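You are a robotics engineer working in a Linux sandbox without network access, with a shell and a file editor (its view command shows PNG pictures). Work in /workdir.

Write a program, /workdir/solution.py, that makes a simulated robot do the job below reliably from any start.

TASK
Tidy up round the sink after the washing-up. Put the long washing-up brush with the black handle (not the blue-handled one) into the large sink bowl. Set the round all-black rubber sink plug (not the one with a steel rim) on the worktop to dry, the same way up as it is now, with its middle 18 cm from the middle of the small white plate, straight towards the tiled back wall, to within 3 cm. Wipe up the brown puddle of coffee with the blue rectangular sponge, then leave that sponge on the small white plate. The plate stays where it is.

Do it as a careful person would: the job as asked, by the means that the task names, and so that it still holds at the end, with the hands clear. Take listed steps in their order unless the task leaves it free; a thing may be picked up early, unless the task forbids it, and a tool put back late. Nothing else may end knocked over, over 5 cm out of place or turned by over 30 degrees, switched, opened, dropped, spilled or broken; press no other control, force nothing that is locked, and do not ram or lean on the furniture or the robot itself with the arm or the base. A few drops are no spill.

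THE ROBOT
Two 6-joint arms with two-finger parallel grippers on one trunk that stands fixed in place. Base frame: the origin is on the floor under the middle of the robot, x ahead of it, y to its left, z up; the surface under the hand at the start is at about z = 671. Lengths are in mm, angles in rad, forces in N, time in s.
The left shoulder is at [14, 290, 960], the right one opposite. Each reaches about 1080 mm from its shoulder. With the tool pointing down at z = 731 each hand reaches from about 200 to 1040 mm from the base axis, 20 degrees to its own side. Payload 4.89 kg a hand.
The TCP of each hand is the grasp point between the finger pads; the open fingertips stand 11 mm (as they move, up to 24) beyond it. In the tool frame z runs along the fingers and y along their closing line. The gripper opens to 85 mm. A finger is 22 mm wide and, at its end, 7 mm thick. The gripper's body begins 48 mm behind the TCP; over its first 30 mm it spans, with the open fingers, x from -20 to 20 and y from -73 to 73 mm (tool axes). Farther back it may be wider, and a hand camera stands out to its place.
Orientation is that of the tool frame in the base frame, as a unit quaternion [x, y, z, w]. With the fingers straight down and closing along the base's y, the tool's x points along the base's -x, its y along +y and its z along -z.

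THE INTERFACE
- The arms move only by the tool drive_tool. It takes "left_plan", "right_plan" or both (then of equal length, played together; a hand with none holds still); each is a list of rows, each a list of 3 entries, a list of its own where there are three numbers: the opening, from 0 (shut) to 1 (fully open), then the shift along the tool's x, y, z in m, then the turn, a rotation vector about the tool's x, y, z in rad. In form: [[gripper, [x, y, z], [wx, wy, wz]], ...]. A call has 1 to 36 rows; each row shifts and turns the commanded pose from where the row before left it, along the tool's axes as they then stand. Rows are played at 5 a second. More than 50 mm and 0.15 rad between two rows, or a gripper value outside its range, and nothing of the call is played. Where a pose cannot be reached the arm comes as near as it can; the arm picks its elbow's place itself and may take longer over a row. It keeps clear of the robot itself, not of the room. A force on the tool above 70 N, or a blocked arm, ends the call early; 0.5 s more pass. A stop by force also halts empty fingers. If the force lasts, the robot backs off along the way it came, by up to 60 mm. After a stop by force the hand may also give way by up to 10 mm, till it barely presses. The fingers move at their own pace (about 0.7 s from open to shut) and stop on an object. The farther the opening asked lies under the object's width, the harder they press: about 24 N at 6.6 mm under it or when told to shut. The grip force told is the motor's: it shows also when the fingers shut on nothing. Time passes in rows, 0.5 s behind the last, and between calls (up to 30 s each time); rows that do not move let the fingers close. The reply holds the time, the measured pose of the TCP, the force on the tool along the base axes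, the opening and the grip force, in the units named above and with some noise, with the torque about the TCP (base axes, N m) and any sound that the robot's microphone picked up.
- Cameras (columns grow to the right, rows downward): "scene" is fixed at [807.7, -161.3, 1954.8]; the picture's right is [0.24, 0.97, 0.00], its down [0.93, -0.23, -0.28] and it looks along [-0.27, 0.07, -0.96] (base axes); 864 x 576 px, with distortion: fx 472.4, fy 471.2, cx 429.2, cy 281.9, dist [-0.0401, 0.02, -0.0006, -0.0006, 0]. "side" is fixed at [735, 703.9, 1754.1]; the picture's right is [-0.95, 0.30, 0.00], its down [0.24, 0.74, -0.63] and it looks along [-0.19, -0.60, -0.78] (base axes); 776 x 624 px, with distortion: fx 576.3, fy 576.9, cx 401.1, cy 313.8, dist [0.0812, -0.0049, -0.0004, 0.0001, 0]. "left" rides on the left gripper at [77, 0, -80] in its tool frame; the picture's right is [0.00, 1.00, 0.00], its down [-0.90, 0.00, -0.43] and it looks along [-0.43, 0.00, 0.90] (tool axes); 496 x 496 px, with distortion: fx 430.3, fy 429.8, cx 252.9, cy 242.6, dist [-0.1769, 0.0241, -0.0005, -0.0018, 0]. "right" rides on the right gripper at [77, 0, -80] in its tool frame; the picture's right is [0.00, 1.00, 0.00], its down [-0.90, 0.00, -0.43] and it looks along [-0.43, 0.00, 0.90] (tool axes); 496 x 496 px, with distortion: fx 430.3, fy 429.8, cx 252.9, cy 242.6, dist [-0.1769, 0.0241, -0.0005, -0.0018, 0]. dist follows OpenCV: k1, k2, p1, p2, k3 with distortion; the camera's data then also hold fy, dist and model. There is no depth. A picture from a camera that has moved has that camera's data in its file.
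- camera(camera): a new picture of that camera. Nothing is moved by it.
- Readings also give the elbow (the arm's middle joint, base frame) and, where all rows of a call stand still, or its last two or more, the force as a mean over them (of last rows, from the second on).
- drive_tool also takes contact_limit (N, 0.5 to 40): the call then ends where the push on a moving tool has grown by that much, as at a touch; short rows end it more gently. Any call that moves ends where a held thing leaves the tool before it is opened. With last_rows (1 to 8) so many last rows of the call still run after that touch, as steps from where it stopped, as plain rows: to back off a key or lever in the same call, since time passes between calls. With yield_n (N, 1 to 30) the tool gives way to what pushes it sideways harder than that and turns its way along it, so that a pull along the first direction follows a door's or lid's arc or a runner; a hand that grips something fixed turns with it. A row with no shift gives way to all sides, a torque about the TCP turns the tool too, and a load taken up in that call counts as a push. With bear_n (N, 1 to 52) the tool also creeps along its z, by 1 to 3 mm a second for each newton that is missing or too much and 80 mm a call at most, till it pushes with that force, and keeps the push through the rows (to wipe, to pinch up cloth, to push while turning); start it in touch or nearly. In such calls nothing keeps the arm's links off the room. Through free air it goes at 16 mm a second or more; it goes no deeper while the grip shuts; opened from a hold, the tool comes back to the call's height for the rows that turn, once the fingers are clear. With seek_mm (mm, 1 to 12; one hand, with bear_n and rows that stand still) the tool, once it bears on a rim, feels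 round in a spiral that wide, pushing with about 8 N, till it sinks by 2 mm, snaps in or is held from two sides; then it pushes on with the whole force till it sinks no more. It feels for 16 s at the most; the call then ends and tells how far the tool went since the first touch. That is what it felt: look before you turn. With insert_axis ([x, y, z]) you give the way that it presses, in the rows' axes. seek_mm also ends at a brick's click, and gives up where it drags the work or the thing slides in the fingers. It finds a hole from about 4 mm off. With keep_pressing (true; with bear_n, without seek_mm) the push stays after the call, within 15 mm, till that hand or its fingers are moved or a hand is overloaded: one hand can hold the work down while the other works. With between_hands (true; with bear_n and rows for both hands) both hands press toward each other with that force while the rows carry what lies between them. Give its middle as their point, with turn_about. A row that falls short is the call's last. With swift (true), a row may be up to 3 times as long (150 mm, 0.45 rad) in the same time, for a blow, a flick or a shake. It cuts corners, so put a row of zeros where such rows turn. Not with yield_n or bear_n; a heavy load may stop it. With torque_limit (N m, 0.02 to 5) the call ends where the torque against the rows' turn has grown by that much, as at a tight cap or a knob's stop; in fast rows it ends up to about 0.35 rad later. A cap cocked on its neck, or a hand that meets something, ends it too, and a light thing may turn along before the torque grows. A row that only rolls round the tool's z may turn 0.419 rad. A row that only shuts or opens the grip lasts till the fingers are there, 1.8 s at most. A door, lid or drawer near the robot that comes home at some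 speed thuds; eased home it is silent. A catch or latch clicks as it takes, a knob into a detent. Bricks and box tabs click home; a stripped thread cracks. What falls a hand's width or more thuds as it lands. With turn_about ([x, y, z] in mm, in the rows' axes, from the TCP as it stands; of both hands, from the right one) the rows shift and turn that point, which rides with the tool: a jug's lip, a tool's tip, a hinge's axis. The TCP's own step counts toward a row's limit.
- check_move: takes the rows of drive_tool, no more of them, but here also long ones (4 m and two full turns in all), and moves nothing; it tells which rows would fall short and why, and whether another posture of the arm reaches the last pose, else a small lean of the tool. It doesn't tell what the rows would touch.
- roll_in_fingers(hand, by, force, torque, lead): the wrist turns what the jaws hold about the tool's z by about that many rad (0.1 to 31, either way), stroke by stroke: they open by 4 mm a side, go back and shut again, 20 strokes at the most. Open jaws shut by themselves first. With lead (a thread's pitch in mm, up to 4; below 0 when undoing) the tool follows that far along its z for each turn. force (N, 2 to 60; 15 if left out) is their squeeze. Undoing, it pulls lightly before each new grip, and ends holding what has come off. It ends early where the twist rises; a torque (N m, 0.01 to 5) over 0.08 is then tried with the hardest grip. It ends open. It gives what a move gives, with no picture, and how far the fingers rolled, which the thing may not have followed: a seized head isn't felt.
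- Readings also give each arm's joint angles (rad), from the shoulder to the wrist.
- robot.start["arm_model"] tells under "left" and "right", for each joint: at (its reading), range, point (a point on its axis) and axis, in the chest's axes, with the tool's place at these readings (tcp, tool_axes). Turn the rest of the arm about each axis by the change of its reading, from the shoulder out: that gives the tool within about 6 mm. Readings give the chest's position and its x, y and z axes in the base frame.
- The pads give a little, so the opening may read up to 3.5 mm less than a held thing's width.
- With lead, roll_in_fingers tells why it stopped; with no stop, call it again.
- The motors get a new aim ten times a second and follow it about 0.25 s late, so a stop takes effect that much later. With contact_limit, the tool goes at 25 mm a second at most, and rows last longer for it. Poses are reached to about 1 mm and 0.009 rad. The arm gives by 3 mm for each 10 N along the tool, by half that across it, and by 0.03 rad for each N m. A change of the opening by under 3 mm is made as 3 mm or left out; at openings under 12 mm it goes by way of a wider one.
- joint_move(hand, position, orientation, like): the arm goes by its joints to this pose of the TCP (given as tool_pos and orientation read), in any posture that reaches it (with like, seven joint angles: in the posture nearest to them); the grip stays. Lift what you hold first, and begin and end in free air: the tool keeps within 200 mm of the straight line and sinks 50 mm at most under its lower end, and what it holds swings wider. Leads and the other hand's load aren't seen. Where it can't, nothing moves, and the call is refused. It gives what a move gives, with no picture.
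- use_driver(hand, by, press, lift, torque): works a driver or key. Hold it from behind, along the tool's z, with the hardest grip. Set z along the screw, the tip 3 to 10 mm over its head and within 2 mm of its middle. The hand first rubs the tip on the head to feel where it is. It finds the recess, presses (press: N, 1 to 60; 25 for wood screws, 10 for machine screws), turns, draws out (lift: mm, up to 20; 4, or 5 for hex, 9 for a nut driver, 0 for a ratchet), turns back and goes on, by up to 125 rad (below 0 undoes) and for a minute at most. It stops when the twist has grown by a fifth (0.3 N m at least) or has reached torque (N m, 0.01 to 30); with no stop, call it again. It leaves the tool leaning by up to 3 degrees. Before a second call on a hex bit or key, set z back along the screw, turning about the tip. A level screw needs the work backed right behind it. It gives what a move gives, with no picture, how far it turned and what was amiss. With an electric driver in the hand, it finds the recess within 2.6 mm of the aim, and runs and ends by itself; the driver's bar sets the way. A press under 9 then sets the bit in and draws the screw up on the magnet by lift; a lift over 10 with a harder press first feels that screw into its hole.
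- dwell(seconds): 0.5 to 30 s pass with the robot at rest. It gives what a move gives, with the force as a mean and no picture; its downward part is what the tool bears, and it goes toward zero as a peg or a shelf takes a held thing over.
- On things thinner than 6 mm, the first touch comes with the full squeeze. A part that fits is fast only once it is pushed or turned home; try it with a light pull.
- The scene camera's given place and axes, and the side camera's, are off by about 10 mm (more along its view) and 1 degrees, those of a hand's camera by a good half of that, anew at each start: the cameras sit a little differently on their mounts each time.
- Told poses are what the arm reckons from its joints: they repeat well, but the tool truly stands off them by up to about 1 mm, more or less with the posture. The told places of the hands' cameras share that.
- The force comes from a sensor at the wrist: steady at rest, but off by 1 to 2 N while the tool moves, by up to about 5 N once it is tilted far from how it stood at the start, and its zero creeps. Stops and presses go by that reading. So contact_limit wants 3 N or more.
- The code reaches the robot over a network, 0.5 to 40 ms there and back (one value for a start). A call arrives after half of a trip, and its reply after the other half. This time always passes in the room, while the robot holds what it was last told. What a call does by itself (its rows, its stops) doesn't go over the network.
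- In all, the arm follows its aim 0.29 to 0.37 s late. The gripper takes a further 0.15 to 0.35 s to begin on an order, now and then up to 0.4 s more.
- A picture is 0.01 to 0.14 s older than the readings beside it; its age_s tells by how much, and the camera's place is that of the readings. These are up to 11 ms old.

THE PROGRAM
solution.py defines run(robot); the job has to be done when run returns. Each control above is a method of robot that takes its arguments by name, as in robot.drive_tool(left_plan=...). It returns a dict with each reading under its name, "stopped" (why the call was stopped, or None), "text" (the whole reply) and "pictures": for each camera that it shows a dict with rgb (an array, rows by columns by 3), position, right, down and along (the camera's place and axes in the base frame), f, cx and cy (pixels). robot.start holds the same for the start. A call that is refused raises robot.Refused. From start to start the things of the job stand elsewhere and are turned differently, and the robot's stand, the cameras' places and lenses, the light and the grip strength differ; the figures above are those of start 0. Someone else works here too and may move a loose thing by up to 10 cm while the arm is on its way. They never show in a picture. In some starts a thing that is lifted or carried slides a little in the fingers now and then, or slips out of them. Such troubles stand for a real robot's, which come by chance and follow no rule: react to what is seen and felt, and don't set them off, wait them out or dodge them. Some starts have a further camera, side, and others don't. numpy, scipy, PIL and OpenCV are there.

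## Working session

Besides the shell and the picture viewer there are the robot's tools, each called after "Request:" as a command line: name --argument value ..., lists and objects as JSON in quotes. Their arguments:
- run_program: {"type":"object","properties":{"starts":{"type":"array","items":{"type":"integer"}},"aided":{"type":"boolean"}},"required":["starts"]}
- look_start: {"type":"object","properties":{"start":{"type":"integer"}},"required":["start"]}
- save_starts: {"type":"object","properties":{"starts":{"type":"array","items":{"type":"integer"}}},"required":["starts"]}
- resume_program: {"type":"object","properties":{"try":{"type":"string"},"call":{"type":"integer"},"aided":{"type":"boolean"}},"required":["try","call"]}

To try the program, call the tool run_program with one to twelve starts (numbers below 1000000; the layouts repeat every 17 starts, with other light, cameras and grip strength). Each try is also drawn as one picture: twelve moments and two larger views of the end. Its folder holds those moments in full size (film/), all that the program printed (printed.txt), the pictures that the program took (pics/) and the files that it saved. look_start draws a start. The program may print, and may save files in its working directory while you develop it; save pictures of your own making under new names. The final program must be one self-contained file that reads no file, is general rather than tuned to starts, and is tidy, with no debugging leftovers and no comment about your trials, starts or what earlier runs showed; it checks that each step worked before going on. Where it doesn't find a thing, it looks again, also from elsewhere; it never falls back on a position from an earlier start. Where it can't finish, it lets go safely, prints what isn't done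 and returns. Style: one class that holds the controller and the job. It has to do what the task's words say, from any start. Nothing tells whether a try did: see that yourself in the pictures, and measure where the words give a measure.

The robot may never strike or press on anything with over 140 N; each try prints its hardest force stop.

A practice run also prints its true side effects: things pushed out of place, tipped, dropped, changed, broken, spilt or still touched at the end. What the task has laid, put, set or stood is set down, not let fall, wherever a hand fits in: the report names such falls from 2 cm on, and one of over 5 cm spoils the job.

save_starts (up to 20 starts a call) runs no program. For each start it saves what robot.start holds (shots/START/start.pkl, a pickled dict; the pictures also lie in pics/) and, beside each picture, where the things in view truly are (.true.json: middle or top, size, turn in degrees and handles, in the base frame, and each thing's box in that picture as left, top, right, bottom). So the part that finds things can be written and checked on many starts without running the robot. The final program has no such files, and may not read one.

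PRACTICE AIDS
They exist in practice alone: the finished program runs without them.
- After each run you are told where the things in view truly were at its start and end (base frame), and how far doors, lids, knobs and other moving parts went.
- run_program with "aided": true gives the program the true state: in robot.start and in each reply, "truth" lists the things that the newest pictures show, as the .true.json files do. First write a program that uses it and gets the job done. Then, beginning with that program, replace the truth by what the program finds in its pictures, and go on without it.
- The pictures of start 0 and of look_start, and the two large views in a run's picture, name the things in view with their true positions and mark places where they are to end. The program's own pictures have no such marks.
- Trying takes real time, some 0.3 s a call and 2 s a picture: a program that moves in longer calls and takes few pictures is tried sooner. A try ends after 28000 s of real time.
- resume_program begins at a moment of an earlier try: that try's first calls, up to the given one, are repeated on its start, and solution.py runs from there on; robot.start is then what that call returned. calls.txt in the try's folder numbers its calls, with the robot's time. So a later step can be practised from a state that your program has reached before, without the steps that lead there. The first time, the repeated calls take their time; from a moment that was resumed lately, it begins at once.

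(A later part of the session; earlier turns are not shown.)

```bash
cd /workdir; cat src/c2_things.py src/d_motion.py
```

```text
# ---------------------------------------------------------------------------- seeing the things
# A thing is made of convex parts, each with a measure of colour that is higher inside it than
# beside it. Its pose is (x, y, z, yaw, pitch): of the middle of its foot, or of the brush's neck.

def lightness(colours):
    return colours.mean(-1) / 100


def darkness(colours):
    return -lightness(colours)


def blueness(colours):
    return np.log((colours[..., 2] + 10) / (colours[..., 0] + 10))


def lathe(*profile):
    """Points of an upright round body, from (radius, height) pairs."""
    angles = np.linspace(0, 2 * math.pi, 48, endpoint=False)
    return np.array([radius * heading(angle) + height * UP for radius, height in profile for angle in angles])


def rounded_block(length, width, height, radius):
    corners = lathe((radius, radius / 2), (radius, height - radius / 2), (radius / 2, height))
    return corners + np.sign(corners + 1e-6) * (length / 2 - radius, width / 2 - radius, 0)


def shade(inside, beside, percentile):
    return np.percentile(lightness(inside), percentile) / (np.median(lightness(beside)) + 0.01)


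def tint(inside, beside):
    return np.percentile(blueness(inside), 25) - np.median(blueness(beside))


HANDLE = lathe((5, -103), (8, -99), (10.7, -84), (13, -64), (13.4, -49), (13, -6), (9, 0))[:, ::-1]
SHAFT = lathe((6, 0), (6, 85))[:, ::-1]
PLUG = lathe((36, 0), (PLUG_RADIUS, 18), (PLUG_RADIUS, PLUG_HEIGHT))
PLATE = lathe((60, 0), (PLATE_RADIUS, PLATE_HEIGHT))
SPONGE = rounded_block(*SPONGE_SIZE, 5)

# rest: height of the pose over the support; slack: how far height, yaw and pitch may stray in a
# fit; fit: least share of each part's outline on edges; colour: a test of the colours inside and
# beside the first part.
THINGS = {
    "brush": {"parts": [(HANDLE, darkness), (SHAFT, lightness)], "rest": 22, "slack": (4, 0.3, 0.1),
              "yaws": np.arange(48) * math.pi / 24, "fit": (0.55, 0.3),
              "colour": lambda *bands: shade(*bands, 25) < 0.35 and tint(*bands) < 0.25},
    "plug": {"parts": [(PLUG, darkness)], "rest": 0, "slack": (0, 0, 0), "yaws": [0.0], "fit": 0.5,
             "colour": lambda *bands: shade(*bands, 25) < 0.19 and shade(*bands, 85) < 0.85},
    "plate": {"parts": [(PLATE, lightness)], "rest": 0, "slack": (0, 0, 0), "yaws": [0.0], "fit": 0.62,
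              "colour": lambda *bands: shade(*bands, 25) > 1.0},
    "sponge": {"parts": [(SPONGE, blueness)], "rest": 0, "slack": (3, 0.3, 0),
               "yaws": np.arange(12) * math.pi / 12, "fit": 0.68,
               "colour": lambda *bands: tint(*bands) > 0.15},
}


def placed(points, pose):
    return pose[:3] + points @ Rotation.from_euler("ZY", (pose[3], -pose[4])).as_matrix().T


def outline(picture, body, pose, count=80):
    """Evenly spaced points of a body's outline in a picture, and their outward normals there."""
    pixels = project(picture, placed(body, pose))
    ahead = np.flatnonzero(pixels[:, 0] > -1e4)
    if len(ahead) < 24:
        return np.zeros((0, 3)), np.zeros((0, 2))
    hull = ahead[cv2.convexHull(pixels[ahead].astype(np.float32), returnPoints=False)[:, 0]]
    hull = np.r_[hull, hull[0]]
    steps = np.diff(pixels[hull], axis=0)
    lengths = np.linalg.norm(steps, axis=1)
    marks = np.interp((np.arange(count) + 0.5) / count * lengths.sum(), np.r_[0, lengths.cumsum()],
                      range(len(hull)))
    index = marks.astype(int)
    share = (marks - index)[:, None]
    return (body[hull[index]] * (1 - share) + body[hull[index + 1]] * share,
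            unit(steps[index]) @ np.array([[0, -1], [1, 0]]))


def nearest_edges(picture, measure, pixels, normals, reach):
    """How far along each normal the measure falls most steeply, and where that could be seen."""
    offsets = np.arange(-reach, reach + 0.25, 0.5)
    lines = (pixels[:, None] + offsets[:, None] * normals[:, None]).astype(np.float32)
    fall = -np.gradient(cv2.remap(measure, lines, None, cv2.INTER_LINEAR), axis=1)
    seen = cv2.remap(picture["free"], lines, None, cv2.INTER_NEAREST).all(1)
    return offsets[np.argmax(fall * (1 - 0.4 * (offsets / reach) ** 2), axis=1)], seen


def fit_outline(pictures, parts, guess, slack):
    """The pose near `guess` that fits a thing's outline to the edges in the pictures; `slack`
    tells how far each value may stray. Also, for each part, the share of its outline in view
    and the share of that which lies on an edge."""
    guess, slack = np.asarray(guess, float), np.asarray(slack, float)
    views = [(picture, part, body, blur(measure(picture["rgb"].astype(np.float32)), 1.2))
             for picture in pictures for part, (body, measure) in enumerate(parts)]
    pose, strayed = guess, np.zeros(5)
    for reach, tolerance in ((14, 4), (10, 2.5), (6, 1.5), (4, 0.8), (7, None)):
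        matches = []
        for picture, part, body, image in views:
            points, normals = outline(picture, body, pose)
            if len(points):
                scale = picture["f"] / np.linalg.norm(pose[:3] - picture["position"])
                pixels = project(picture, placed(points, pose))
                offsets, seen = nearest_edges(picture, image, pixels, normals, max(reach * scale, 4))
                edges = pixels + offsets[:, None] * normals
                matches.append((picture, part, points[seen], normals[seen] / scale, edges[seen]))

        def misses(trial):
            return [((project(picture, placed(points, trial)) - edges) * normals).sum(1)
                    for picture, _, points, normals, edges in matches]

        if not matches:
            return pose, np.zeros(len(parts)), np.zeros(len(parts))
        if tolerance:
            strayed = least_squares(lambda stray: np.concatenate(misses(guess + stray * slack) + [stray]),
                                    strayed, bounds=(-3, 3), loss="cauchy", f_scale=tolerance, max_nfev=15).x
            pose = guess + strayed * slack
    in_view, on_edge = np.zeros(len(parts)), np.zeros(len(parts))
    for match, miss in zip(matches, misses(pose)):
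        in_view[match[1]] += len(miss)
        on_edge[match[1]] += (np.abs(miss) < 1.8).sum()
    return pose, in_view / (80 * len(pictures)), on_edge / np.maximum(in_view, 1)


def likely_places(picture, parts, level, yaws, allowed, count=3):
    """Poses at a level where a thing's plan fits the edges in a picture best."""
    step, reach, size = 4, 400, 112
    centre = onto_level(picture, picture["position"] + picture["along"], level)
    colours, seen = sample(picture, level_grid(centre, reach + size, step, level))
    slopes = []
    for _, measure in parts:
        slope = np.dstack(np.gradient(blur(measure(colours), 1.0), step))
        slopes.append(slope * (shrink(seen, 5) / (np.linalg.norm(slope, axis=2) + 0.01))[..., None])
    scores = []
    for yaw in yaws:
        score = 0.0
        for (body, _), slope in zip(parts, slopes):
            plan = np.zeros((2 * size // step + 1,) * 2, np.float32)
            corners = ((body @ turn(yaw).T)[:, 1::-1] + size) / step * 16
            cv2.fillConvexPoly(plan, cv2.convexHull(corners.astype(np.int32)), 1.0, shift=4)
            edge = np.dstack(np.gradient(blur(plan, 0.8)))
            edge /= np.linalg.norm(edge, axis=2).sum()
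            score = score + cv2.matchTemplate(slope.astype(np.float32), edge, cv2.TM_CCORR)
        scores.append(score / len(parts))
    grid = level_grid(centre, reach, step, level)
    best = np.where(allowed(grid), np.max(scores, axis=0), 0)
    places = []
    while len(places) < count and best.max() > 0.2:
        cell = np.unravel_index(np.argmax(best), best.shape)
        places.append((grid[cell], yaws[np.argmax([score[cell] for score in scores])]))
        best[np.linalg.norm(grid - grid[cell], axis=2) < 30] = 0
    return places


def inside_and_beside(picture, body, pose):
    """Colours seen just inside a body's outline and just outside it."""
    points, normals = outline(picture, body, pose)
    if not len(points):
        return points, points
    pixels = project(picture, placed(points, pose))
    scale = picture["f"] / np.linalg.norm(pose[:3] - picture["position"])
    bands = []
    for offsets in (np.arange(-12, -2), np.arange(4, 14)):
        lines = (pixels[:, None] + scale * offsets[:, None] * normals[:, None]).astype(np.float32)
        seen = cv2.remap(picture["free"], lines, None, cv2.INTER_NEAREST) > 0
        bands.append(cv2.remap(picture["rgb"], lines, None, cv2.INTER_LINEAR)[seen].astype(float))
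    return bands


def recognise(pictures, name, guess, least_in_view=0.6):
    """A thing's pose near `guess` and how well it fits there, or None if it isn't there."""
    thing, found = THINGS[name], []
    slack = np.r_[20, 20, thing["slack"]] + 1e-4
    shifts = [(0, 0, 0), (4, 4, 0), (4, -4, 0), (-4, 4, 0), (-4, -4, 0)]
    if len(pictures) > 1:
        slack[[2, 4]] = 15, 0.2
        shifts += [(0, 0, 15), (0, 0, -12)]
    elif guess[2] < BOWL_RIM:
        slack[2] = max(slack[2], 3)
    for shift in shifts:
        pose, in_view, on_edge = fit_outline(pictures, thing["parts"], guess + np.r_[shift, 0, 0], slack)
        bands = inside_and_beside(pictures[-1], thing["parts"][0][0], pose)
        if in_view[0] < least_in_view or min(map(len, bands)) < 20 or not thing["colour"](*bands):
            if not any(shift):
                return None
        elif np.all(on_edge >= thing["fit"]):
            found.append((pose, float(in_view @ on_edge)))
    return best_fit(found)


def best_fit(fits):
    return max(filter(None, fits), key=lambda fit: fit[1], default=None)


def brown_patches(picture, grid, allowed):
    """Where a grid on the worktop is redder than the stone, and where it is in view."""
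    colours, seen = sample(picture, grid)
    colours = blur(colours, 1.0)
    seen &= allowed
    if not seen.any():
        return seen, seen
    redness = np.log((colours[..., 0] + 25) / (colours[..., 1] + 25))
    return seen & (redness - np.median(redness[seen]) > 0.11) & (colours[..., 0] > 40), seen


class SinkTidier:
    """The controller of both arms and the job."""

    def __init__(self, robot):
        self.robot = robot
        self.reading = robot.start
        self.models = {hand: self.arm_model(hand) for hand in HANDS}
        self.opening = {hand: min(self.width(hand), FULL_OPENING) for hand in HANDS}
        self.load = dict.fromkeys(HANDS)           # balls round what a hand holds, in tool axes
        self.mount = {hand: np.zeros(6) for hand in HANDS}
        self.bowl, self.wall_bearing = None, 0.0
        self.seen = {}                             # where each thing was last seen or let go
        self.puddle = None                         # the points that the coffee covered

    # ------------------------------------------------------------------------ state

    def pose(self, hand):
        return (np.array(self.reading[hand + "_tool_pos"], float),
                Rotation.from_quat(self.reading[hand + "_orientation"]).as_matrix())

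    def joints(self, hand):
        return np.array(self.reading[hand + "_joint angles"], float)[JOINTS]

    def width(self, hand):
        return float(self.reading[hand + "_gripper_width"])

    def place(self, x, y, z=WORKTOP):
        """A point of the furniture in the base frame."""
        return at_height(self.bowl + turn(self.wall_bearing) @ (x, y, 0), z)

    def local(self, points):
        """Base-frame points in the furniture's axes."""
        return (np.asarray(points, float) - self.bowl) @ turn(self.wall_bearing)

    def in_bowl(self, points, inset=0.0):
        return bowl_distance(self.local(points)) < -inset

    def on_worktop(self, points, inset=0.0):
        local = self.local(points)
        return ((bowl_distance(local) > inset)
                & (local[..., 0] > FRONT_EDGE + inset) & (local[..., 0] < BACK_WALL - inset)
                & (local[..., 1] > -BOWL_HALF[1]) & (local[..., 1] < LEFT_END - inset))

    def open_worktop(self, points):
        """The worktop without the strip along the wall, where things stand."""
        return self.on_worktop(points, 3) & (self.local(points)[..., 0] < BACK_WALL - 140)

    def support(self, point):
        """Height of the furniture under a point."""
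        return BOWL_FLOOR if self.in_bowl(point, 20) else WORKTOP

    # ------------------------------------------------------------------------ kinematics

    def arm_model(self, hand):
        told = self.robot.start["arm_model"][hand]
        origin = np.array(self.robot.start["chest position"], float)
        chest = np.array(self.robot.start["chest axes"], float)
        return {"at": np.array(told["at"])[JOINTS], "range": np.array(told["range"])[JOINTS],
                "points": origin + np.array(told["point"])[JOINTS] @ chest,
                "axes": unit(np.array(told["axis"])[JOINTS] @ chest),
                "tcp": origin + np.array(told["tcp"]) @ chest,
                "frame": Rotation.from_matrix((np.array(told["tool_axes"]) @ chest).T).as_matrix()}

    def forward(self, hand, joints):
        """The tool's pose, and each joint's point and axis."""
        model = self.models[hand]
        turns = Rotation.from_rotvec(model["axes"] * (joints - model["at"])[:, None]).as_matrix()
        rotation, shift, points, axes = np.eye(3), np.zeros(3), [], []
        for point, axis, joint_turn in zip(model["points"], model["axes"], turns):
            points.append(rotation @ point + shift)
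            axes.append(rotation @ axis)
            rotation = rotation @ joint_turn
            shift = points[-1] - rotation @ point
        return (rotation @ model["tcp"] + shift, rotation @ model["frame"],
                np.array(points), np.array(axes))

    def inverse(self, hand, position, frame, joints):
        """Joint angles near `joints` that give a pose well inside the arm's range, or None."""
        low, high = self.models[hand]["range"].T + np.array([[0.2], [-0.2]])
        for _ in range(25):
            tcp, now, points, axes = self.forward(hand, joints)
            error = np.r_[(position - tcp) / 300, Rotation.from_matrix(frame @ now.T).as_rotvec()]
            if np.linalg.norm(error) < 2e-3:
                return joints if abs(math.sin(joints[4])) > 0.35 else None
            jacobian = np.r_[np.cross(axes, tcp - points).T / 300, axes.T]
            step = jacobian.T @ np.linalg.solve(jacobian @ jacobian.T + 1e-3 * np.eye(6), error)
            joints = np.clip(joints + step * min(1, 0.5 / np.abs(step).max()), low, high)
        return None

    def balls(self, hand, joints, opening):
        """Balls (x, y, z, radius) that enclose the arm from the elbow on."""
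        tcp, frame, (_, _, elbow, wrist1, wrist2, wrist3), _ = self.forward(hand, joints)
        pointing = frame[:, 2]
        links = [(elbow, wrist1, 12), (wrist1 - 25 * unit(wrist2 - wrist1), wrist2, 5),
                 (wrist2 - 25 * unit(wrist3 - wrist2), wrist3, 5),
                 (wrist3 - 25 * pointing, tcp - 105 * pointing, 6)]
        arm = np.vstack([np.linspace(start, end, count) for start, end, count in links])
        tool = [(85, 0, -95, 30)]
        for side in (1, -1):                       # the fingers may come closer than the margin
            tool += [(0, side * (opening / 4 + 32), -62, 20), (0, side * (opening / 2 + 14), -25, 8),
                     (0, side * (opening / 2 + 4), 5, -5)]
        tool = np.array(tool, float)
        if self.load[hand] is not None:
            tool = np.vstack([tool, self.load[hand]])
        return np.vstack([np.c_[arm, np.full(len(arm), 45.0)],
                          np.c_[tcp + tool[:, :3] @ frame.T, tool[:, 3]]])

    def gap(self, hand, joints, opening):
        """Least distance from the arm to the furniture, tall things and the other arm."""
        balls = self.balls(hand, joints, opening)
        points = self.local(balls[:, :3])
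        above = points[:, 2] - WORKTOP
        inside = -bowl_distance(points) - 4 + 0.06 * np.minimum(above, 0)
        slab = np.where((inside > 0) & (above > 0), np.hypot(inside, above),
                        np.maximum(inside, above))
        distances = [slab, points[:, 2] - BOWL_FLOOR, BACK_WALL - points[:, 0],
                     box_distance(points, *SILL), box_distance(points, *WINDOW_FRAME)]
        distances += [line_distance(points, a, b) - 25 for a, b in zip(TAP, TAP[1:])]
        distances += [post_distance(points, axis, radius + 5, WORKTOP + height)
                      for axis, radius, height in TALL_THINGS]
        if "plate" in self.seen:
            distances.append(post_distance(balls[:, :3], self.seen["plate"], PLATE_RADIUS,
                                           WORKTOP + PLATE_FLOOR))
        other = other_than(hand)
        others = self.balls(other, self.joints(other), self.opening[other])
        distances.append((np.linalg.norm(balls[:, None, :3] - others[:, :3], axis=2)
                          - others[:, 3]).min(1) - 30)
        return float((np.min(distances, axis=0) - balls[:, 3]).min())

    def reach_bearing(self, hand, position):
        return bearing(position - self.models[hand]["points"][0])

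    def room(self, hand, poses, opening):
        """Least gap over a series of poses; -inf where one is out of reach."""
        model = self.models[hand]
        joints, least = model["at"].copy(), math.inf
        pan = self.reach_bearing(hand, poses[0][0]) - self.reach_bearing(hand, model["tcp"])
        joints[0] += pan * model["axes"][0, 2]
        for position, frame in poses:
            joints = self.inverse(hand, position, frame, joints)
            if joints is None:
                return -math.inf
            least = min(least, self.gap(hand, joints, opening))
        return least

    def choose(self, hand, options, opening, wanted=30.0):
        """Of several series of poses, in order of preference, the first with room to spare,
        else the roomiest that keeps the margin, else None."""
        best, best_room = None, MARGIN
        for poses in options:
            room = self.room(hand, poses, opening)
            if room >= wanted:
                return poses
            if room > best_room + 1:
                best, best_room = poses, room
        return best

    # ------------------------------------------------------------------------ motion

    def line(self, hand, start, end, step):
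        """Poses along a straight line, turning the way that keeps the wrist in its range."""
        yaws = []
        for position, frame in (start, end):
            ahead = self.reach_bearing(hand, position)
            yaws.append(ahead + wrap(yaw_of(frame) - ahead))
        swing = abs(yaws[1] - yaws[0]) + np.linalg.norm(end[1][:, 2] - start[1][:, 2])
        count = max(1, math.ceil(max(np.linalg.norm(end[0] - start[0]) / step, swing / 0.12)))
        return [(start[0] + share * (end[0] - start[0]),
                 tool_frame(yaws[0] + share * (yaws[1] - yaws[0]),
                            unit(start[1][:, 2] + share * (end[1][:, 2] - start[1][:, 2]))))
                for share in np.arange(1, count + 1) / count]

    def play(self, hand, poses, **options):
        """Drive through poses; gives the reason of a stop, or None."""
        for first in range(0, len(poses), 36):
            position, frame = self.pose(hand)
            rows = []
            for next_position, next_frame in poses[first:first + 36]:
                rows.append([self.opening[hand] / FULL_OPENING,
                             (frame.T @ (next_position - position) / 1000).tolist(),
                             Rotation.from_matrix(frame.T @ next_frame).as_rotvec().tolist()])
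                position, frame = next_position, next_frame
            self.reading = self.robot.drive_tool(**{hand + "_plan": rows}, **options)
            if self.reading["stopped"]:
                return self.reading["stopped"]
        return None

    def slide(self, hand, position, frame=None, step=25.0, **options):
        """A short straight move whose room has been checked by the caller."""
        start = self.pose(hand)
        end = (np.asarray(position, float), start[1] if frame is None else frame)
        return self.play(hand, self.line(hand, start, end, step), **options)

    def settle(self, hand, position, frame):
        """Take out what is left between the hand and a pose it should stand at."""
        if np.linalg.norm(self.pose(hand)[0] - position) > 1.2:
            self.slide(hand, position, frame)

    def route(self, hand, position, frame):
        """A free way to a pose: straight if there is one, else over a point in between."""
        start, end = self.pose(hand), (position, frame)
        middle = (start[0] + position) / 2
        top = max(start[0][2], position[2])
        front = at_height(self.place(-190, self.local(middle)[1]), max(top, WORKTOP + 150))
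        detours = [[], [(at_height(start[0], top + 30), start[1]), (at_height(position, top + 30), frame)],
                   [((middle + front) / 2, start[1])], [((middle + front) / 2, frame)],
                   [(front, frame)], [(front, start[1])], [(middle + 120 * UP, frame)],
                   [(at_height(self.place(-190, self.local(start[0])[1]), front[2]), start[1]),
                    (at_height(self.place(-190, self.local(position)[1]), front[2]), frame)]]
        joints, opening = self.joints(hand), self.opening[hand]
        wanted = min(2 * MARGIN, self.gap(hand, joints, opening) - 2, self.room(hand, [end], opening) - 2)
        best, best_room = None, min(wanted, MARGIN / 2) - 1
        for detour in detours:
            stops = [start] + detour + [end]
            poses = [pose for a, b in zip(stops, stops[1:]) for pose in self.line(hand, a, b, 40.0)]
            room = self.room(hand, poses, opening)
            if room >= wanted and room > -math.inf:
                return poses
            if room > best_room:
                best, best_room = poses, room
        return best

    def travel(self, hand, position, frame):
        """Go to a pose through free air; False if the hand didn't get there."""
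        poses = self.route(hand, position, frame)
        if poses is None or self.play(hand, poses + poses[-1:]):
            return False
        return np.linalg.norm(self.pose(hand)[0] - position) < 8

    def set_jaws(self, hand, opening):
        if abs(opening - self.opening[hand]) > 1:
            self.opening[hand] = opening
            row = [opening / FULL_OPENING, [0, 0, 0], [0, 0, 0]]
            self.reading = self.robot.drive_tool(**{hand + "_plan": [row]})

    def park(self, hand):
        """Draw an empty hand back, high and near its own shoulder."""
        spot = (390.0, -300.0, WORKTOP + 300) if hand == "right" else (350.0, 430.0, WORKTOP + 330)
        if self.load[hand] is None and np.linalg.norm(self.pose(hand)[0] - spot) > 20:
            self.travel(hand, np.array(spot), tool_frame(0.0))
```

```bash
cd /workdir; cat src/e_look.py; cat dev/trace.py
```

```text
    # ------------------------------------------------------------------------ looking

    def shoot(self, hand):
        picture = dict(self.robot.camera(camera=hand)["pictures"][hand])
        picture["free"] = finger_mask(picture, self.width(hand), self.mount[hand])
        return remounted(picture, self.mount[hand])

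    def look(self, hand, target, distance, yaw, lean=0.0):
        """A picture of a place from about this distance and yaw, or None if there is no way."""
        ahead = self.reach_bearing(hand, target)
        self.set_jaws(hand, FULL_OPENING)
        sight = unit((-0.3, 0, 1))
        options = []
        for farther, swing, more in itertools.product((1, 1.25, 0.8), (0, 0.5, -0.5), (0, 0.2, 0.4, 0.6)):
            frame = tool_frame(yaw + swing, leaning(ahead, lean + more))
            options.append([(target - frame @ (HAND_CAMERA + farther * distance * sight), frame)])
        if self.room(hand, options[0], FULL_OPENING) < 2 * MARGIN:
            self.park(other_than(hand))
        view = self.choose(hand, options, FULL_OPENING)
        if view is None or not self.travel(hand, *view[0]):
            return None
        return self.shoot(hand)

    def nearer_hand(self, point):
        return "left" if self.local(point)[1] > BOWL_HALF[1] else "right"

    def detect(self, picture, name):
        """The pose of a thing that lies on the worktop or in the large bowl, or None."""
        thing, fits = THINGS[name], []
        floors = {WORKTOP: lambda grid: self.on_worktop(grid, -10)}
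        if name != "plate":
            floors[BOWL_FLOOR] = lambda grid: self.in_bowl(grid, 20)
        for floor, allowed in floors.items():
            for point, yaw in likely_places(picture, thing["parts"], floor + 22, thing["yaws"], allowed):
                guess = np.r_[at_height(point, floor + thing["rest"]), yaw, 0]
                fits.append(recognise([picture], name, guess, 0.85 if name == "brush" else 0.6))
        fit = best_fit(fits)
        return None if fit is None else fit[0]

    def detect_puddle(self, picture):
        """Points of the largest solid brown patch on the open worktop, if all of it is in view."""
        centre = onto_level(picture, picture["position"] + picture["along"], WORKTOP)
        grid = level_grid(centre, 360, 2.0, WORKTOP)
        brown, seen = brown_patches(picture, grid, self.open_worktop(grid))
        square = np.ones((7, 7), np.uint8)
        solid = cv2.morphologyEx(cv2.morphologyEx(brown.astype(np.uint8), cv2.MORPH_CLOSE, square[:3, :3]),
                                 cv2.MORPH_OPEN, square)
        count, labels, sizes, _ = cv2.connectedComponentsWithStats(solid)
        if count < 2 or sizes[1:, 4].max() < 250:
            return None
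        patch = labels == 1 + np.argmax(sizes[1:, 4])
        around = cv2.dilate(patch.astype(np.uint8), square, iterations=2) > 0
        return None if (around & ~seen & self.open_worktop(grid)).any() else grid[around & brown]

    def find(self, name):
        """Look for a thing where it was last seen, then all over the work area, from several sides."""
        zones = [self.place(x, y) for x, y in ((240, 40), (-160, 370), (-160, 700), (130, 420),
                                               (110, 700), (-240, 0))]
        zones.append(self.place(0, 0, BOWL_FLOOR))
        near = self.seen.get(name, self.place(*FIRST_LOOK[name]))
        zones.sort(key=lambda zone: np.linalg.norm(zone - near))
        views = [(near, 400 if near[2] > BOWL_RIM else 480, 0.0)]
        views += [(zone, 480, swing) for swing in (0.0, 1.2, -1.2) for zone in zones]
        for target, distance, swing in views:
            hand = self.nearer_hand(target)
            if self.load[hand] is not None:
                hand = other_than(hand)
            picture = self.look(hand, target, distance, self.wall_bearing + swing)
            if picture is not None:
                found = self.detect_puddle(picture) if name == "coffee" else self.detect(picture, name)
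                if found is not None:
                    self.seen[name] = np.atleast_2d(found).mean(0)[:3]
                    return found
        raise RuntimeError(f"the {name} is nowhere to be seen")

    def is_at(self, hand, name, pose):
        """Whether a close look shows a thing still lying where it was measured."""
        fit = recognise([self.shoot(hand)], name, pose, 0.25)
        return fit is not None and np.linalg.norm(fit[0][:3] - pose[:3]) < 7

    def calibrate(self, hand):
        """Learn how a hand's camera sits on its mount, from views of the bare worktop."""
        side = 1 if hand == "left" else -1
        for x, y in ((20, 400), (-60, 360), (60, 450)):
            centre = self.place(x, y)
            ahead = self.reach_bearing(hand, centre)
            views = ((270, 0.0, 0.45), (250, -1.2 * side, 0.0), (360, 0.0, 0.0), (250, 1.2 * side, 0.3))
            pictures = [self.look(hand, centre, distance, ahead + swing, lean)
                        for distance, swing, lean in views]
            mount = fit_mount([picture for picture in pictures if picture is not None], centre)
            if mount is not None:
                self.mount[hand] = mount
                return
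        raise RuntimeError(f"the {hand} hand's camera could not be calibrated")

    def survey(self):
        """Find the furniture and calibrate both hand cameras."""
        pictures = {name: dict(picture) for name, picture in self.robot.start["pictures"].items()}
        for _ in range(3):
            for hand in HANDS:
                pictures[hand]["free"] = finger_mask(pictures[hand], self.width(hand))
            self.bowl = rough_bowl(pictures.values())
            if self.bowl is not None:
                break
            for hand in HANDS:
                self.slide(hand, self.pose(hand)[0] + (-40, 0, 30), contact_limit=10)
            pictures = {name: dict(self.robot.camera(camera=name)["pictures"][name]) for name in pictures}
        else:
            raise RuntimeError("the sink is nowhere to be seen")
        for hand in reversed(HANDS):
            self.calibrate(hand)
            if hand == "left":
                self.park(hand)
        pictures = []
        for yaw in (0.0, 1.5, -1.2):
            picture = self.look("right", self.place(0, 30, BOWL_RIM), 460, yaw)
            pictures += [] if picture is None else [picture]
            fit = fine_bowl(pictures, self.bowl) if len(pictures) > 1 else None
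            if fit is not None:
                self.bowl, self.wall_bearing = fit
                return
        raise RuntimeError("the rim of the large bowl could not be made out")


import pickle, time, builtins
_log=open('trace.txt','w')
def print(*a):
    builtins.print(*a,file=_log,flush=True)
    if str(a[0]).startswith(('Stopped','Not done','The job')): builtins.print(*a)
_Base = SinkTidier
_recognise=recognise
def recognise(pictures,name,guess,*a):
    import sys
    r=_recognise(pictures,name,guess,*a); who=sys._getframe(1).f_code.co_name
    if who!='detect': print('  FIT',who,name,None if r is None else (r[0].round(2).tolist(),round(r[1],2)))
    return r
class Traced(_Base):
    shots = []
    last = {}
    def note(self, r):
        for t in r.get('truth') or []:
            if 'centre' in t and t['name'] in ('dish brush','rubber stopper','blue sponge','side plate','lid','pan brush','brush dish'):
                c=np.array(t['centre']); o=self.last.get(t['name'])
                if o is None or np.linalg.norm(c-o['centre'])>4: print('   TRUTH',t['name'],t['centre'],t.get('yaw'),t.get('tilt'),t.get('foot_top_z'),'t',self.reading['clock'])
                self.last[t['name']]=t
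    def shoot(self, hand):
        cam=self.robot.camera; got={}
        class P:
            def __getattr__(s,k): return getattr(rob,k)
            def camera(s,**k): got.update(cam(**k)); return got
        rob=self.robot; self.robot=P()
        p=super().shoot(hand); self.robot=rob; self.note(got)
        import sys
        p['truth']=got.get('truth'); p['all']=dict(self.last); p['hand']=hand; p['tool']=self.pose(hand); p['w']=self.width(hand)
        p['bowl']=self.bowl; p['wall']=self.wall_bearing; p['load']=self.load[hand] is not None; p['clock']=self.reading['clock']
        f=sys._getframe(1); names=[]
        while f and len(names)<4: names.append(f.f_code.co_name); f=f.f_back
        p['why']=names; print('  shot',len(self.shots),hand,names[:2]); self.shots.append(p); return p
    def play(self, hand, poses, **o):
        r=super().play(hand,poses,**o); p=self.pose(hand)[0]
        print(f"  {self.reading['clock']} {hand[0]} n={len(poses)} to",poses[-1][0].round().astype(int),'err',(p-poses[-1][0]).round(1),'yaw',round(math.degrees(yaw_of(poses[-1][1]))),'w',self.width(hand),self.reading[hand+'_gripper_force'],'F',self.reading[hand+'_ft_force'],'gap',None if self.bowl is None else round(self.gap(hand,self.joints(hand),self.opening[hand])),o or '',('STOP '+r[:110]) if r else '',[ (k,v) for k,v in self.reading.items() if 'sound' in k or 'heard' in k or 'microphone' in k] or '')
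        self.note(self.reading); return r
    def set_jaws(self, hand, opening):
        o=self.opening[hand]; super().set_jaws(hand,opening)
        if o!=self.opening[hand]: print('  jaws',hand,opening,'->',self.width(hand),self.reading[hand+'_gripper_force'])
    def survey(self):
        super().survey()
        for h in HANDS: print(h,"mount",self.mount[h][:3].round(1),np.degrees(self.mount[h][3:]).round(2))
        print("bowl",self.bowl.round(1),round(math.degrees(self.wall_bearing),2))
    def find(self,name):
        r=super().find(name); print('  FOUND',name,r.round(2) if r.ndim==1 else (len(r),r.min(0).round(),r.max(0).round())); return r
    def coffee_left(self,hand):
        r=super().coffee_left(hand); print('  COFFEE left',len(r)); return r
    def run(self):
        self.note(self.robot.start)
        try: super().run()
        finally:
            print('cpu',round(time.process_time()))
            pickle.dump([dict(p,rgb=cv2.imencode('.png',p['rgb'])[1],free=cv2.imencode('.png',p['free'])[1]) for p in self.shots],open('shots.pkl','wb'))
SinkTidier = Traced
```

```bash
cd /workdir; cat src/f_job.py
```

```text
    # ------------------------------------------------------------------------ handling

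    def grasp_poses(self, position, frame, back):
        """Poses from `back` mm behind a grasp down to the grasp itself."""
        return [(position - frame[:, 2] * back * share, frame) for share in (1, 0.5, 0)]

    def go_in(self, hand, name, pose, position, frame):
        """Feel the way to a grasp; backs out and gives False if the thing has been moved or
        something is in the way."""
        if self.is_at(hand, name, pose):
            if not self.slide(hand, position, frame, step=4.0, contact_limit=5):
                self.settle(hand, position, frame)
            if np.linalg.norm(self.pose(hand)[0] - position) < 3:
                return True
        self.back_out(hand)
        return False

    def back_out(self, hand):
        position, frame = self.pose(hand)
        self.slide(hand, position - frame[:, 2] * 70)

    def take(self, hand, balls):
        """Note what a hand holds as balls (middle in the base frame, radius) round it."""
        position, frame = self.pose(hand)
        self.load[hand] = np.array([(*(middle - position) @ frame, radius) for middle, radius in balls])

    def holds(self, hand):
        if self.opening[hand] > 0:
            return float(self.reading[hand + "_gripper_force"]) > 2.0
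        return self.width(hand) > 5.0

    def carry(self, hand, position, frame):
        """Bring what a hand holds to a pose; False if it slipped out on the way."""
        for _ in range(3):
            if not self.holds(hand):
                return False
            if self.travel(hand, position, frame):
                return self.holds(hand)
        raise RuntimeError("the way is barred")

    def lower(self, hand, z):
        """Lower a hand till its load stands, which is expected with the TCP at z. A load that
        hangs askew touches sooner and is pressed level."""
        position = self.pose(hand)[0]
        if position[2] > z + 90:
            self.slide(hand, at_height(position, z + 80), step=30.0)
        for limit in (4, 9, 14):
            touched = self.holds(hand) and self.slide(hand, at_height(position, z - 20), step=4.0,
                                                      contact_limit=limit)
            if not touched or self.pose(hand)[0][2] < z + 14:
                break

    def let_go(self, hand, name, opening):
        """Open the jaws and draw back; remembers where the thing is to be looked for."""
        position = self.pose(hand)[0]
        self.seen[name] = at_height(position, self.support(position))
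        self.load[hand] = None
        self.set_jaws(hand, opening)
        if position[2] < self.support(position) + 70:
            self.back_out(hand)

    def draw_clear(self, hand):
        """Move a lifted load away from whatever stands next to it, towards the bowl's middle
        as far as there is room."""
        start = self.pose(hand)

        def merit(end):
            poses = self.line(hand, start, end, 15.0)
            return (self.room(hand, poses, self.opening[hand])
                    + 0.3 * min(self.room(hand, poses[-1:], self.opening[hand]), 2 * MARGIN)
                    - 0.1 * np.linalg.norm(self.local(end[0])[:2]))

        if self.holds(hand) and self.gap(hand, self.joints(hand), self.opening[hand]) < 2 * MARGIN:
            ends = [(start[0] + 75 * heading(angle) + 25 * UP, start[1])
                    for angle in np.arange(0, 2 * math.pi, math.pi / 12)]
            self.slide(hand, *max(ends, key=merit))

    # ------------------------------------------------------------------------ the brush

    def brush_grasp(self, hand, brush):
        """Poses that take the shaft at its balance point, with the camera over the handle."""
        point, along = placed(np.array([BRUSH_GRIP, 0, 0]), brush), brush[3]
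        ahead = self.reach_bearing(hand, point)
        across = min((along + math.pi / 2, along - math.pi / 2), key=lambda a: abs(wrap(a - ahead)))
        leans = (0.44, 0.3, 0.55, 0.15, 0.0, -0.2) if self.support(point) == WORKTOP else (0, 0.25, -0.25)
        options = []
        for facing, lean in itertools.product((along, along + math.pi), leans):
            pointing = leaning(across, lean)
            closing = unit(np.cross(pointing, point - brush[:3]))
            closing *= np.sign(closing @ tool_frame(facing, pointing)[:, 1])
            frame = np.c_[np.cross(closing, pointing), closing, pointing]
            lowest = point[2] + FINGERTIP * pointing[2] - 25 * abs(closing[2])
            rise = max(0.0, self.support(point) + 4 - lowest)
            options.append(self.grasp_poses(point + pointing * rise / pointing[2], frame, 90))
        return self.choose(hand, options, 36.0, wanted=MARGIN + 3)

    def measure_brush(self, hand, brush, hover):
        """The brush's pose from two close views, or None if it is no longer there."""
        position, frame = hover
        position = position - 20 * frame[:, 2] - 40 * heading(brush[3]) * np.sign(-frame[:, 0] @ heading(brush[3]))
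        aside = [[(position - 30 * frame[:, 2] + 20 * UP + side * 45 * frame[:, 1], frame)] for side in (1, -1)]
        pictures = []
        for view in (self.choose(hand, aside, FULL_OPENING, wanted=100), [(position, frame)]):
            if view is None or not self.travel(hand, *view[0]):
                return None
            pictures.append(self.shoot(hand))
        fit = recognise(pictures, "brush", brush, 0.4)
        return None if fit is None else fit[0]

    def pick_brush(self, hand, brush):
        """Take the brush and lift it; gives how high the TCP stood over its support, or None."""
        poses = self.brush_grasp(hand, brush)
        if poses is None:
            raise RuntimeError("the brush is out of reach")
        brush = self.measure_brush(hand, brush, poses[0])
        poses = None if brush is None else self.brush_grasp(hand, brush)
        if poses is None:
            return None
        self.set_jaws(hand, 36.0)
        if not (self.travel(hand, *poses[1]) and self.go_in(hand, "brush", brush, *poses[2])):
            return None
        self.set_jaws(hand, 0.0)
        position, frame = self.pose(hand)
        if not 7 < self.width(hand) < 30:
            self.let_go(hand, "brush", 36.0)
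            return None
        middles = placed(np.array([(-95, 0, 0), (-50, 0, 0), (0, 0, 0), (105, 0, 0), (180, -15, -25)]), brush)
        self.take(hand, zip(middles, (13, 13, 13, 13, 34)))
        self.slide(hand, position + 40 * UP - 8 * frame[:, 2] * (1, 1, 0), step=12.0)
        return position[2] - self.support(position)

    def brush_berth(self, hand, height):
        """Poses that lay the held brush on the bowl's floor, in front of the drain."""
        frame = self.pose(hand)[1]
        along = bearing(frame @ (self.load[hand][3, :3] - self.load[hand][0, :3]))
        spins = [wrap(self.wall_bearing + side * math.pi / 2 + skew - along)
                 for side in (1, -1) for skew in (0.1, 0.35, -0.2)]
        heights = (WORKTOP + 90, WORKTOP - 20, WORKTOP - 110, BOWL_FLOOR + height + 45)
        options = [[(self.place(x, 0, z), turn(spin) @ attitude) for z in heights]
                   for spin in sorted(spins, key=abs) for attitude in (frame, tool_frame(yaw_of(frame)))
                   for x in (-65, -45)]
        berth = self.choose(hand, options, self.width(hand), wanted=MARGIN + 3)
        if berth is None:
            raise RuntimeError("there is no way down into the bowl")
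        return berth

    def put_brush_in_bowl(self):
        hand = "right"
        for _ in range(7):
            brush = self.find("brush")
            if brush[2] < BOWL_RIM:
                return
            height = self.pick_brush(hand, brush)
            if height is None:
                continue
            self.draw_clear(hand)
            if self.holds(hand) and self.carry(hand, *self.brush_berth(hand, height)[0]):
                self.lower(hand, BOWL_FLOOR + height)
            self.let_go(hand, "brush", 45.0)
        raise RuntimeError("the brush could not be picked up and kept hold of")

    # ------------------------------------------------------------------------ the plug

    def rim_grip(self, centre, towards, lean, side):
        """The pose that pinches the near rim of a plug whose foot stands at `centre`."""
        pointing = leaning(towards, lean)
        tip = centre - 33 * heading(towards) + (16 - 7 * math.sin(lean)) * UP
        return tip - FINGERTIP * pointing, tool_frame(towards + side * math.pi / 2, pointing)

    def best_rim_grip(self, hand, centre, leans=(0.52, 0.38, 0.15), sides=(1, -1)):
        """The most natural way to hold a plug at a place, (towards, lean, side), or None."""
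        ahead = self.reach_bearing(hand, centre)
        swings = sorted(np.arange(-10, 11) * 0.3, key=abs)
        grips = [(ahead + swing, lean, side) for lean in leans for swing in swings for side in sides]
        options = [self.grasp_poses(*self.rim_grip(centre, *grip), 70) for grip in grips]
        poses = self.choose(hand, options, 28.0, wanted=MARGIN + 4)
        return next((grip for grip, option in zip(grips, options) if option is poses), None)

    def pick_plug(self, hand, plug):
        """Take the plug by its rim and lift it; gives the grip's lean and side, or None."""
        grip = self.best_rim_grip(hand, plug[:3])
        if grip is None:
            raise RuntimeError("the plug is out of reach")
        position, frame = self.rim_grip(plug[:3], *grip)
        self.set_jaws(hand, FULL_OPENING)
        if not self.travel(hand, position - 110 * frame[:, 2] + 15 * heading(grip[0]), frame):
            return None
        fit = recognise([self.shoot(hand)], "plug", plug)
        if fit is None:
            return None
        plug = fit[0]
        position, frame = self.rim_grip(plug[:3], *grip)
        self.set_jaws(hand, 28.0)
        if not (self.travel(hand, position - 35 * frame[:, 2], frame)
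                and self.go_in(hand, "plug", plug, position, frame)):
            return None
        self.set_jaws(hand, 0.0)
        if not 9 < self.width(hand) < 17:
            self.let_go(hand, "plug", 28.0)
            return None
        self.take(hand, [(plug[:3] + 14 * UP + 25 * heading(k * math.pi / 3), 20) for k in range(6)])
        self.slide(hand, position + 45 * UP - 12 * frame[:, 2] * (1, 1, 0), step=12.0)
        return grip[1:]

    def plug_berth(self, hand, goal, lean, side):
        """The pose that sets the plug down at its goal, or else where the other hand can go on."""
        for spot in [goal] + [self.place(x, y) for x, y in ((50, 380), (30, 340), (80, 440))]:
            load, self.load[hand] = self.load[hand], None
            grip = self.best_rim_grip(hand, spot, (lean,), (side,))
            self.load[hand] = load
            if grip is not None:
                position, frame = self.rim_grip(spot, *grip)
                if self.route(hand, position + 45 * UP, frame) is not None:
                    return position, frame
        raise RuntimeError("there is no room to set the plug down")

    def put_plug_behind_plate(self):
        self.find("plate")
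        for _ in range(9):
            plug = self.find("plug")
            goal = self.seen["plate"] + PLUG_TO_PLATE * heading(self.wall_bearing)
            if np.linalg.norm(plug[:3] - goal) < 12:
                return
            hand = self.nearer_hand(plug[:3])
            self.park(other_than(hand))
            grip = self.pick_plug(hand, plug)
            if grip is None:
                continue
            self.draw_clear(hand)
            if self.holds(hand):
                position, frame = self.plug_berth(hand, goal, *grip)
                if self.carry(hand, position + 45 * UP, frame):
                    self.lower(hand, position[2])
            self.let_go(hand, "plug", 28.0)
        raise RuntimeError("the plug could not be set in its place")

    # ------------------------------------------------------------------------ the sponge

    def pick_sponge(self, hand):
        """Take the sponge across its width and lift it."""
        for _ in range(6):
            sponge = self.find("sponge")
            facings = sorted((sponge[3], sponge[3] + math.pi),
                             key=lambda a: abs(wrap(a - self.wall_bearing + math.pi / 2)))
            self.park(other_than(hand))
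            poses = self.choose(hand, [self.grasp_poses(sponge[:3] + SPONGE_GRIP * UP, tool_frame(facing), 110)
                                       for facing in facings], FULL_OPENING, wanted=MARGIN)
            if poses is None:
                raise RuntimeError("the sponge is out of reach")
            self.set_jaws(hand, FULL_OPENING)
            fit = recognise([self.shoot(hand)], "sponge", sponge) if self.travel(hand, *poses[0]) else None
            if fit is None:
                continue
            sponge, facing = fit[0], yaw_of(poses[0][1])
            frame = tool_frame(facing + wrap(2 * (sponge[3] - facing)) / 2)
            position = at_height(sponge, max(sponge[2], self.support(sponge[:3])) + SPONGE_GRIP)
            self.slide(hand, position + 35 * UP, frame)
            if not self.go_in(hand, "sponge", sponge, position, frame):
                continue
            self.set_jaws(hand, 42.0)
            self.take(hand, [(position + frame @ (x, y, 14), 12) for x in (-30, 30) for y in (-18, 18)])
            self.slide(hand, position + 50 * UP, step=15.0)
            if self.holds(hand):
                return
            self.let_go(hand, "sponge", FULL_OPENING)
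        raise RuntimeError("the sponge could not be picked up")

    def strokes(self, coffee):
        """Corners of overlapping strokes over the coffee, towards the wall and back, clear of
        the plate."""
        local = self.local(coffee)
        low, high = local.min(0), local.max(0)
        inset = min(SPONGE_SIZE[0] / 2 - 20, (high[1] - low[1]) / 2)
        first, last = low[1] + inset, high[1] - inset
        lanes = np.linspace(first, last, math.ceil((last - first) / 35) + 1)
        ends = [low[0] - 25, high[0] + 25]
        corners = np.array([self.place(x, y) for k, y in enumerate(lanes)
                            for x in (ends[::-1] if k % 2 else ends)])
        away = corners - self.seen["plate"]
        too_near = np.maximum(PLATE_RADIUS + 55 - np.linalg.norm(away, axis=1, keepdims=True), 0)
        return corners + too_near * unit(away)

    def wipe(self, hand, coffee):
        """Wipe over the coffee and lift the sponge again; False if it slipped out."""
        corners = self.strokes(coffee)
        frame = tool_frame(min((self.wall_bearing + math.pi / 2, self.wall_bearing - math.pi / 2),
                               key=lambda a: abs(wrap(a - yaw_of(self.pose(hand)[1])))))
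        if not self.carry(hand, corners[0] + (SPONGE_GRIP + 45) * UP, frame):
            return False
        self.lower(hand, WORKTOP + SPONGE_GRIP)
        for corner in corners[1:]:
            z = self.pose(hand)[0][2]
            if not self.holds(hand) or self.slide(hand, at_height(corner, z), frame, step=14.0, bear_n=5):
                break
        self.slide(hand, self.pose(hand)[0] + 55 * UP, step=15.0)
        return self.holds(hand)

    def coffee_left(self, hand):
        """The points in and round the puddle's place that are still brown."""
        centre = self.puddle.mean(0)
        grid = level_grid(centre, 150, 1.5, WORKTOP)
        reach = np.linalg.norm(self.puddle - centre, axis=1).max() + 30
        place = (np.linalg.norm(grid - centre, axis=2) < reach) & self.open_worktop(grid)
        for swing in (0.0, 1.2, -1.2):
            picture = self.look(hand, centre, 340, self.wall_bearing + swing)
            if picture is not None:
                brown, seen = brown_patches(picture, grid, self.open_worktop(grid))
                if seen[place].mean() > 0.97:
                    return grid[shrink(brown, 2) & place]
        raise RuntimeError("the puddle's place could not be seen")

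    def over_plate(self, hand):
        """Bring the sponge over the plate; False if it slipped out."""
        height = (PLATE_FLOOR + SPONGE_GRIP + 45) * UP
        return self.carry(hand, self.seen["plate"] + height, tool_frame(yaw_of(self.pose(hand)[1])))

    def wipe_up_coffee(self):
        hand = "left"
        if self.puddle is None:
            coffee = self.puddle = self.find("coffee")
        else:
            coffee = self.coffee_left(hand)
        for _ in range(7):
            if len(coffee) < 10:
                return
            self.park(other_than(hand))
            if self.load[hand] is None:
                self.pick_sponge(hand)
            if self.wipe(hand, coffee) and self.over_plate(hand):
                coffee = self.coffee_left(other_than(hand))
            else:
                self.let_go(hand, "sponge", FULL_OPENING)
        raise RuntimeError("some coffee is left")

    def put_sponge_on_plate(self):
        hand = "left"
        for _ in range(6):
            if self.load[hand] is None:
                if np.linalg.norm((self.find("sponge") - self.find("plate"))[:2]) < 30:
                    return
                self.pick_sponge(hand)
            if self.over_plate(hand):
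                self.lower(hand, WORKTOP + PLATE_FLOOR + SPONGE_GRIP)
            self.let_go(hand, "sponge", FULL_OPENING)
        raise RuntimeError("the sponge could not be laid on the plate")

    # ------------------------------------------------------------------------ the job

    def come_to_rest(self):
        """Set down whatever is still held and draw both hands back."""
        for hand in HANDS:
            if self.load[hand] is not None:
                position, frame = self.pose(hand)
                if self.holds(hand):
                    self.travel(hand, self.place(0, 400, WORKTOP + 90), frame)
                    position = self.pose(hand)[0]
                    self.slide(hand, at_height(position, WORKTOP + 10), step=4.0, contact_limit=4)
                self.let_go(hand, "load", FULL_OPENING if self.opening[hand] else 30.0)
            if self.bowl is not None:
                self.park(hand)

    def run(self):
        """Each step begins and ends by looking, so a second round checks that all still holds."""
        steps = {"put the brush into the large bowl": self.put_brush_in_bowl,
                 "set the plug behind the plate": self.put_plug_behind_plate,
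                 "wipe up the coffee": self.wipe_up_coffee,
                 "leave the sponge on the plate": self.put_sponge_on_plate}
        undone = list(steps)
        try:
            self.survey()
            for name, step in 2 * list(steps.items()):
                if name not in undone:
                    undone.append(name)
                step()
                undone.remove(name)
            print("The job is done.")
        except (RuntimeError, self.robot.Refused) as reason:
            print(f"Stopped: {reason}. Not done: {'; '.join(undone)}.")
        self.come_to_rest()


def run(robot):
    SinkTidier(robot).run()
```

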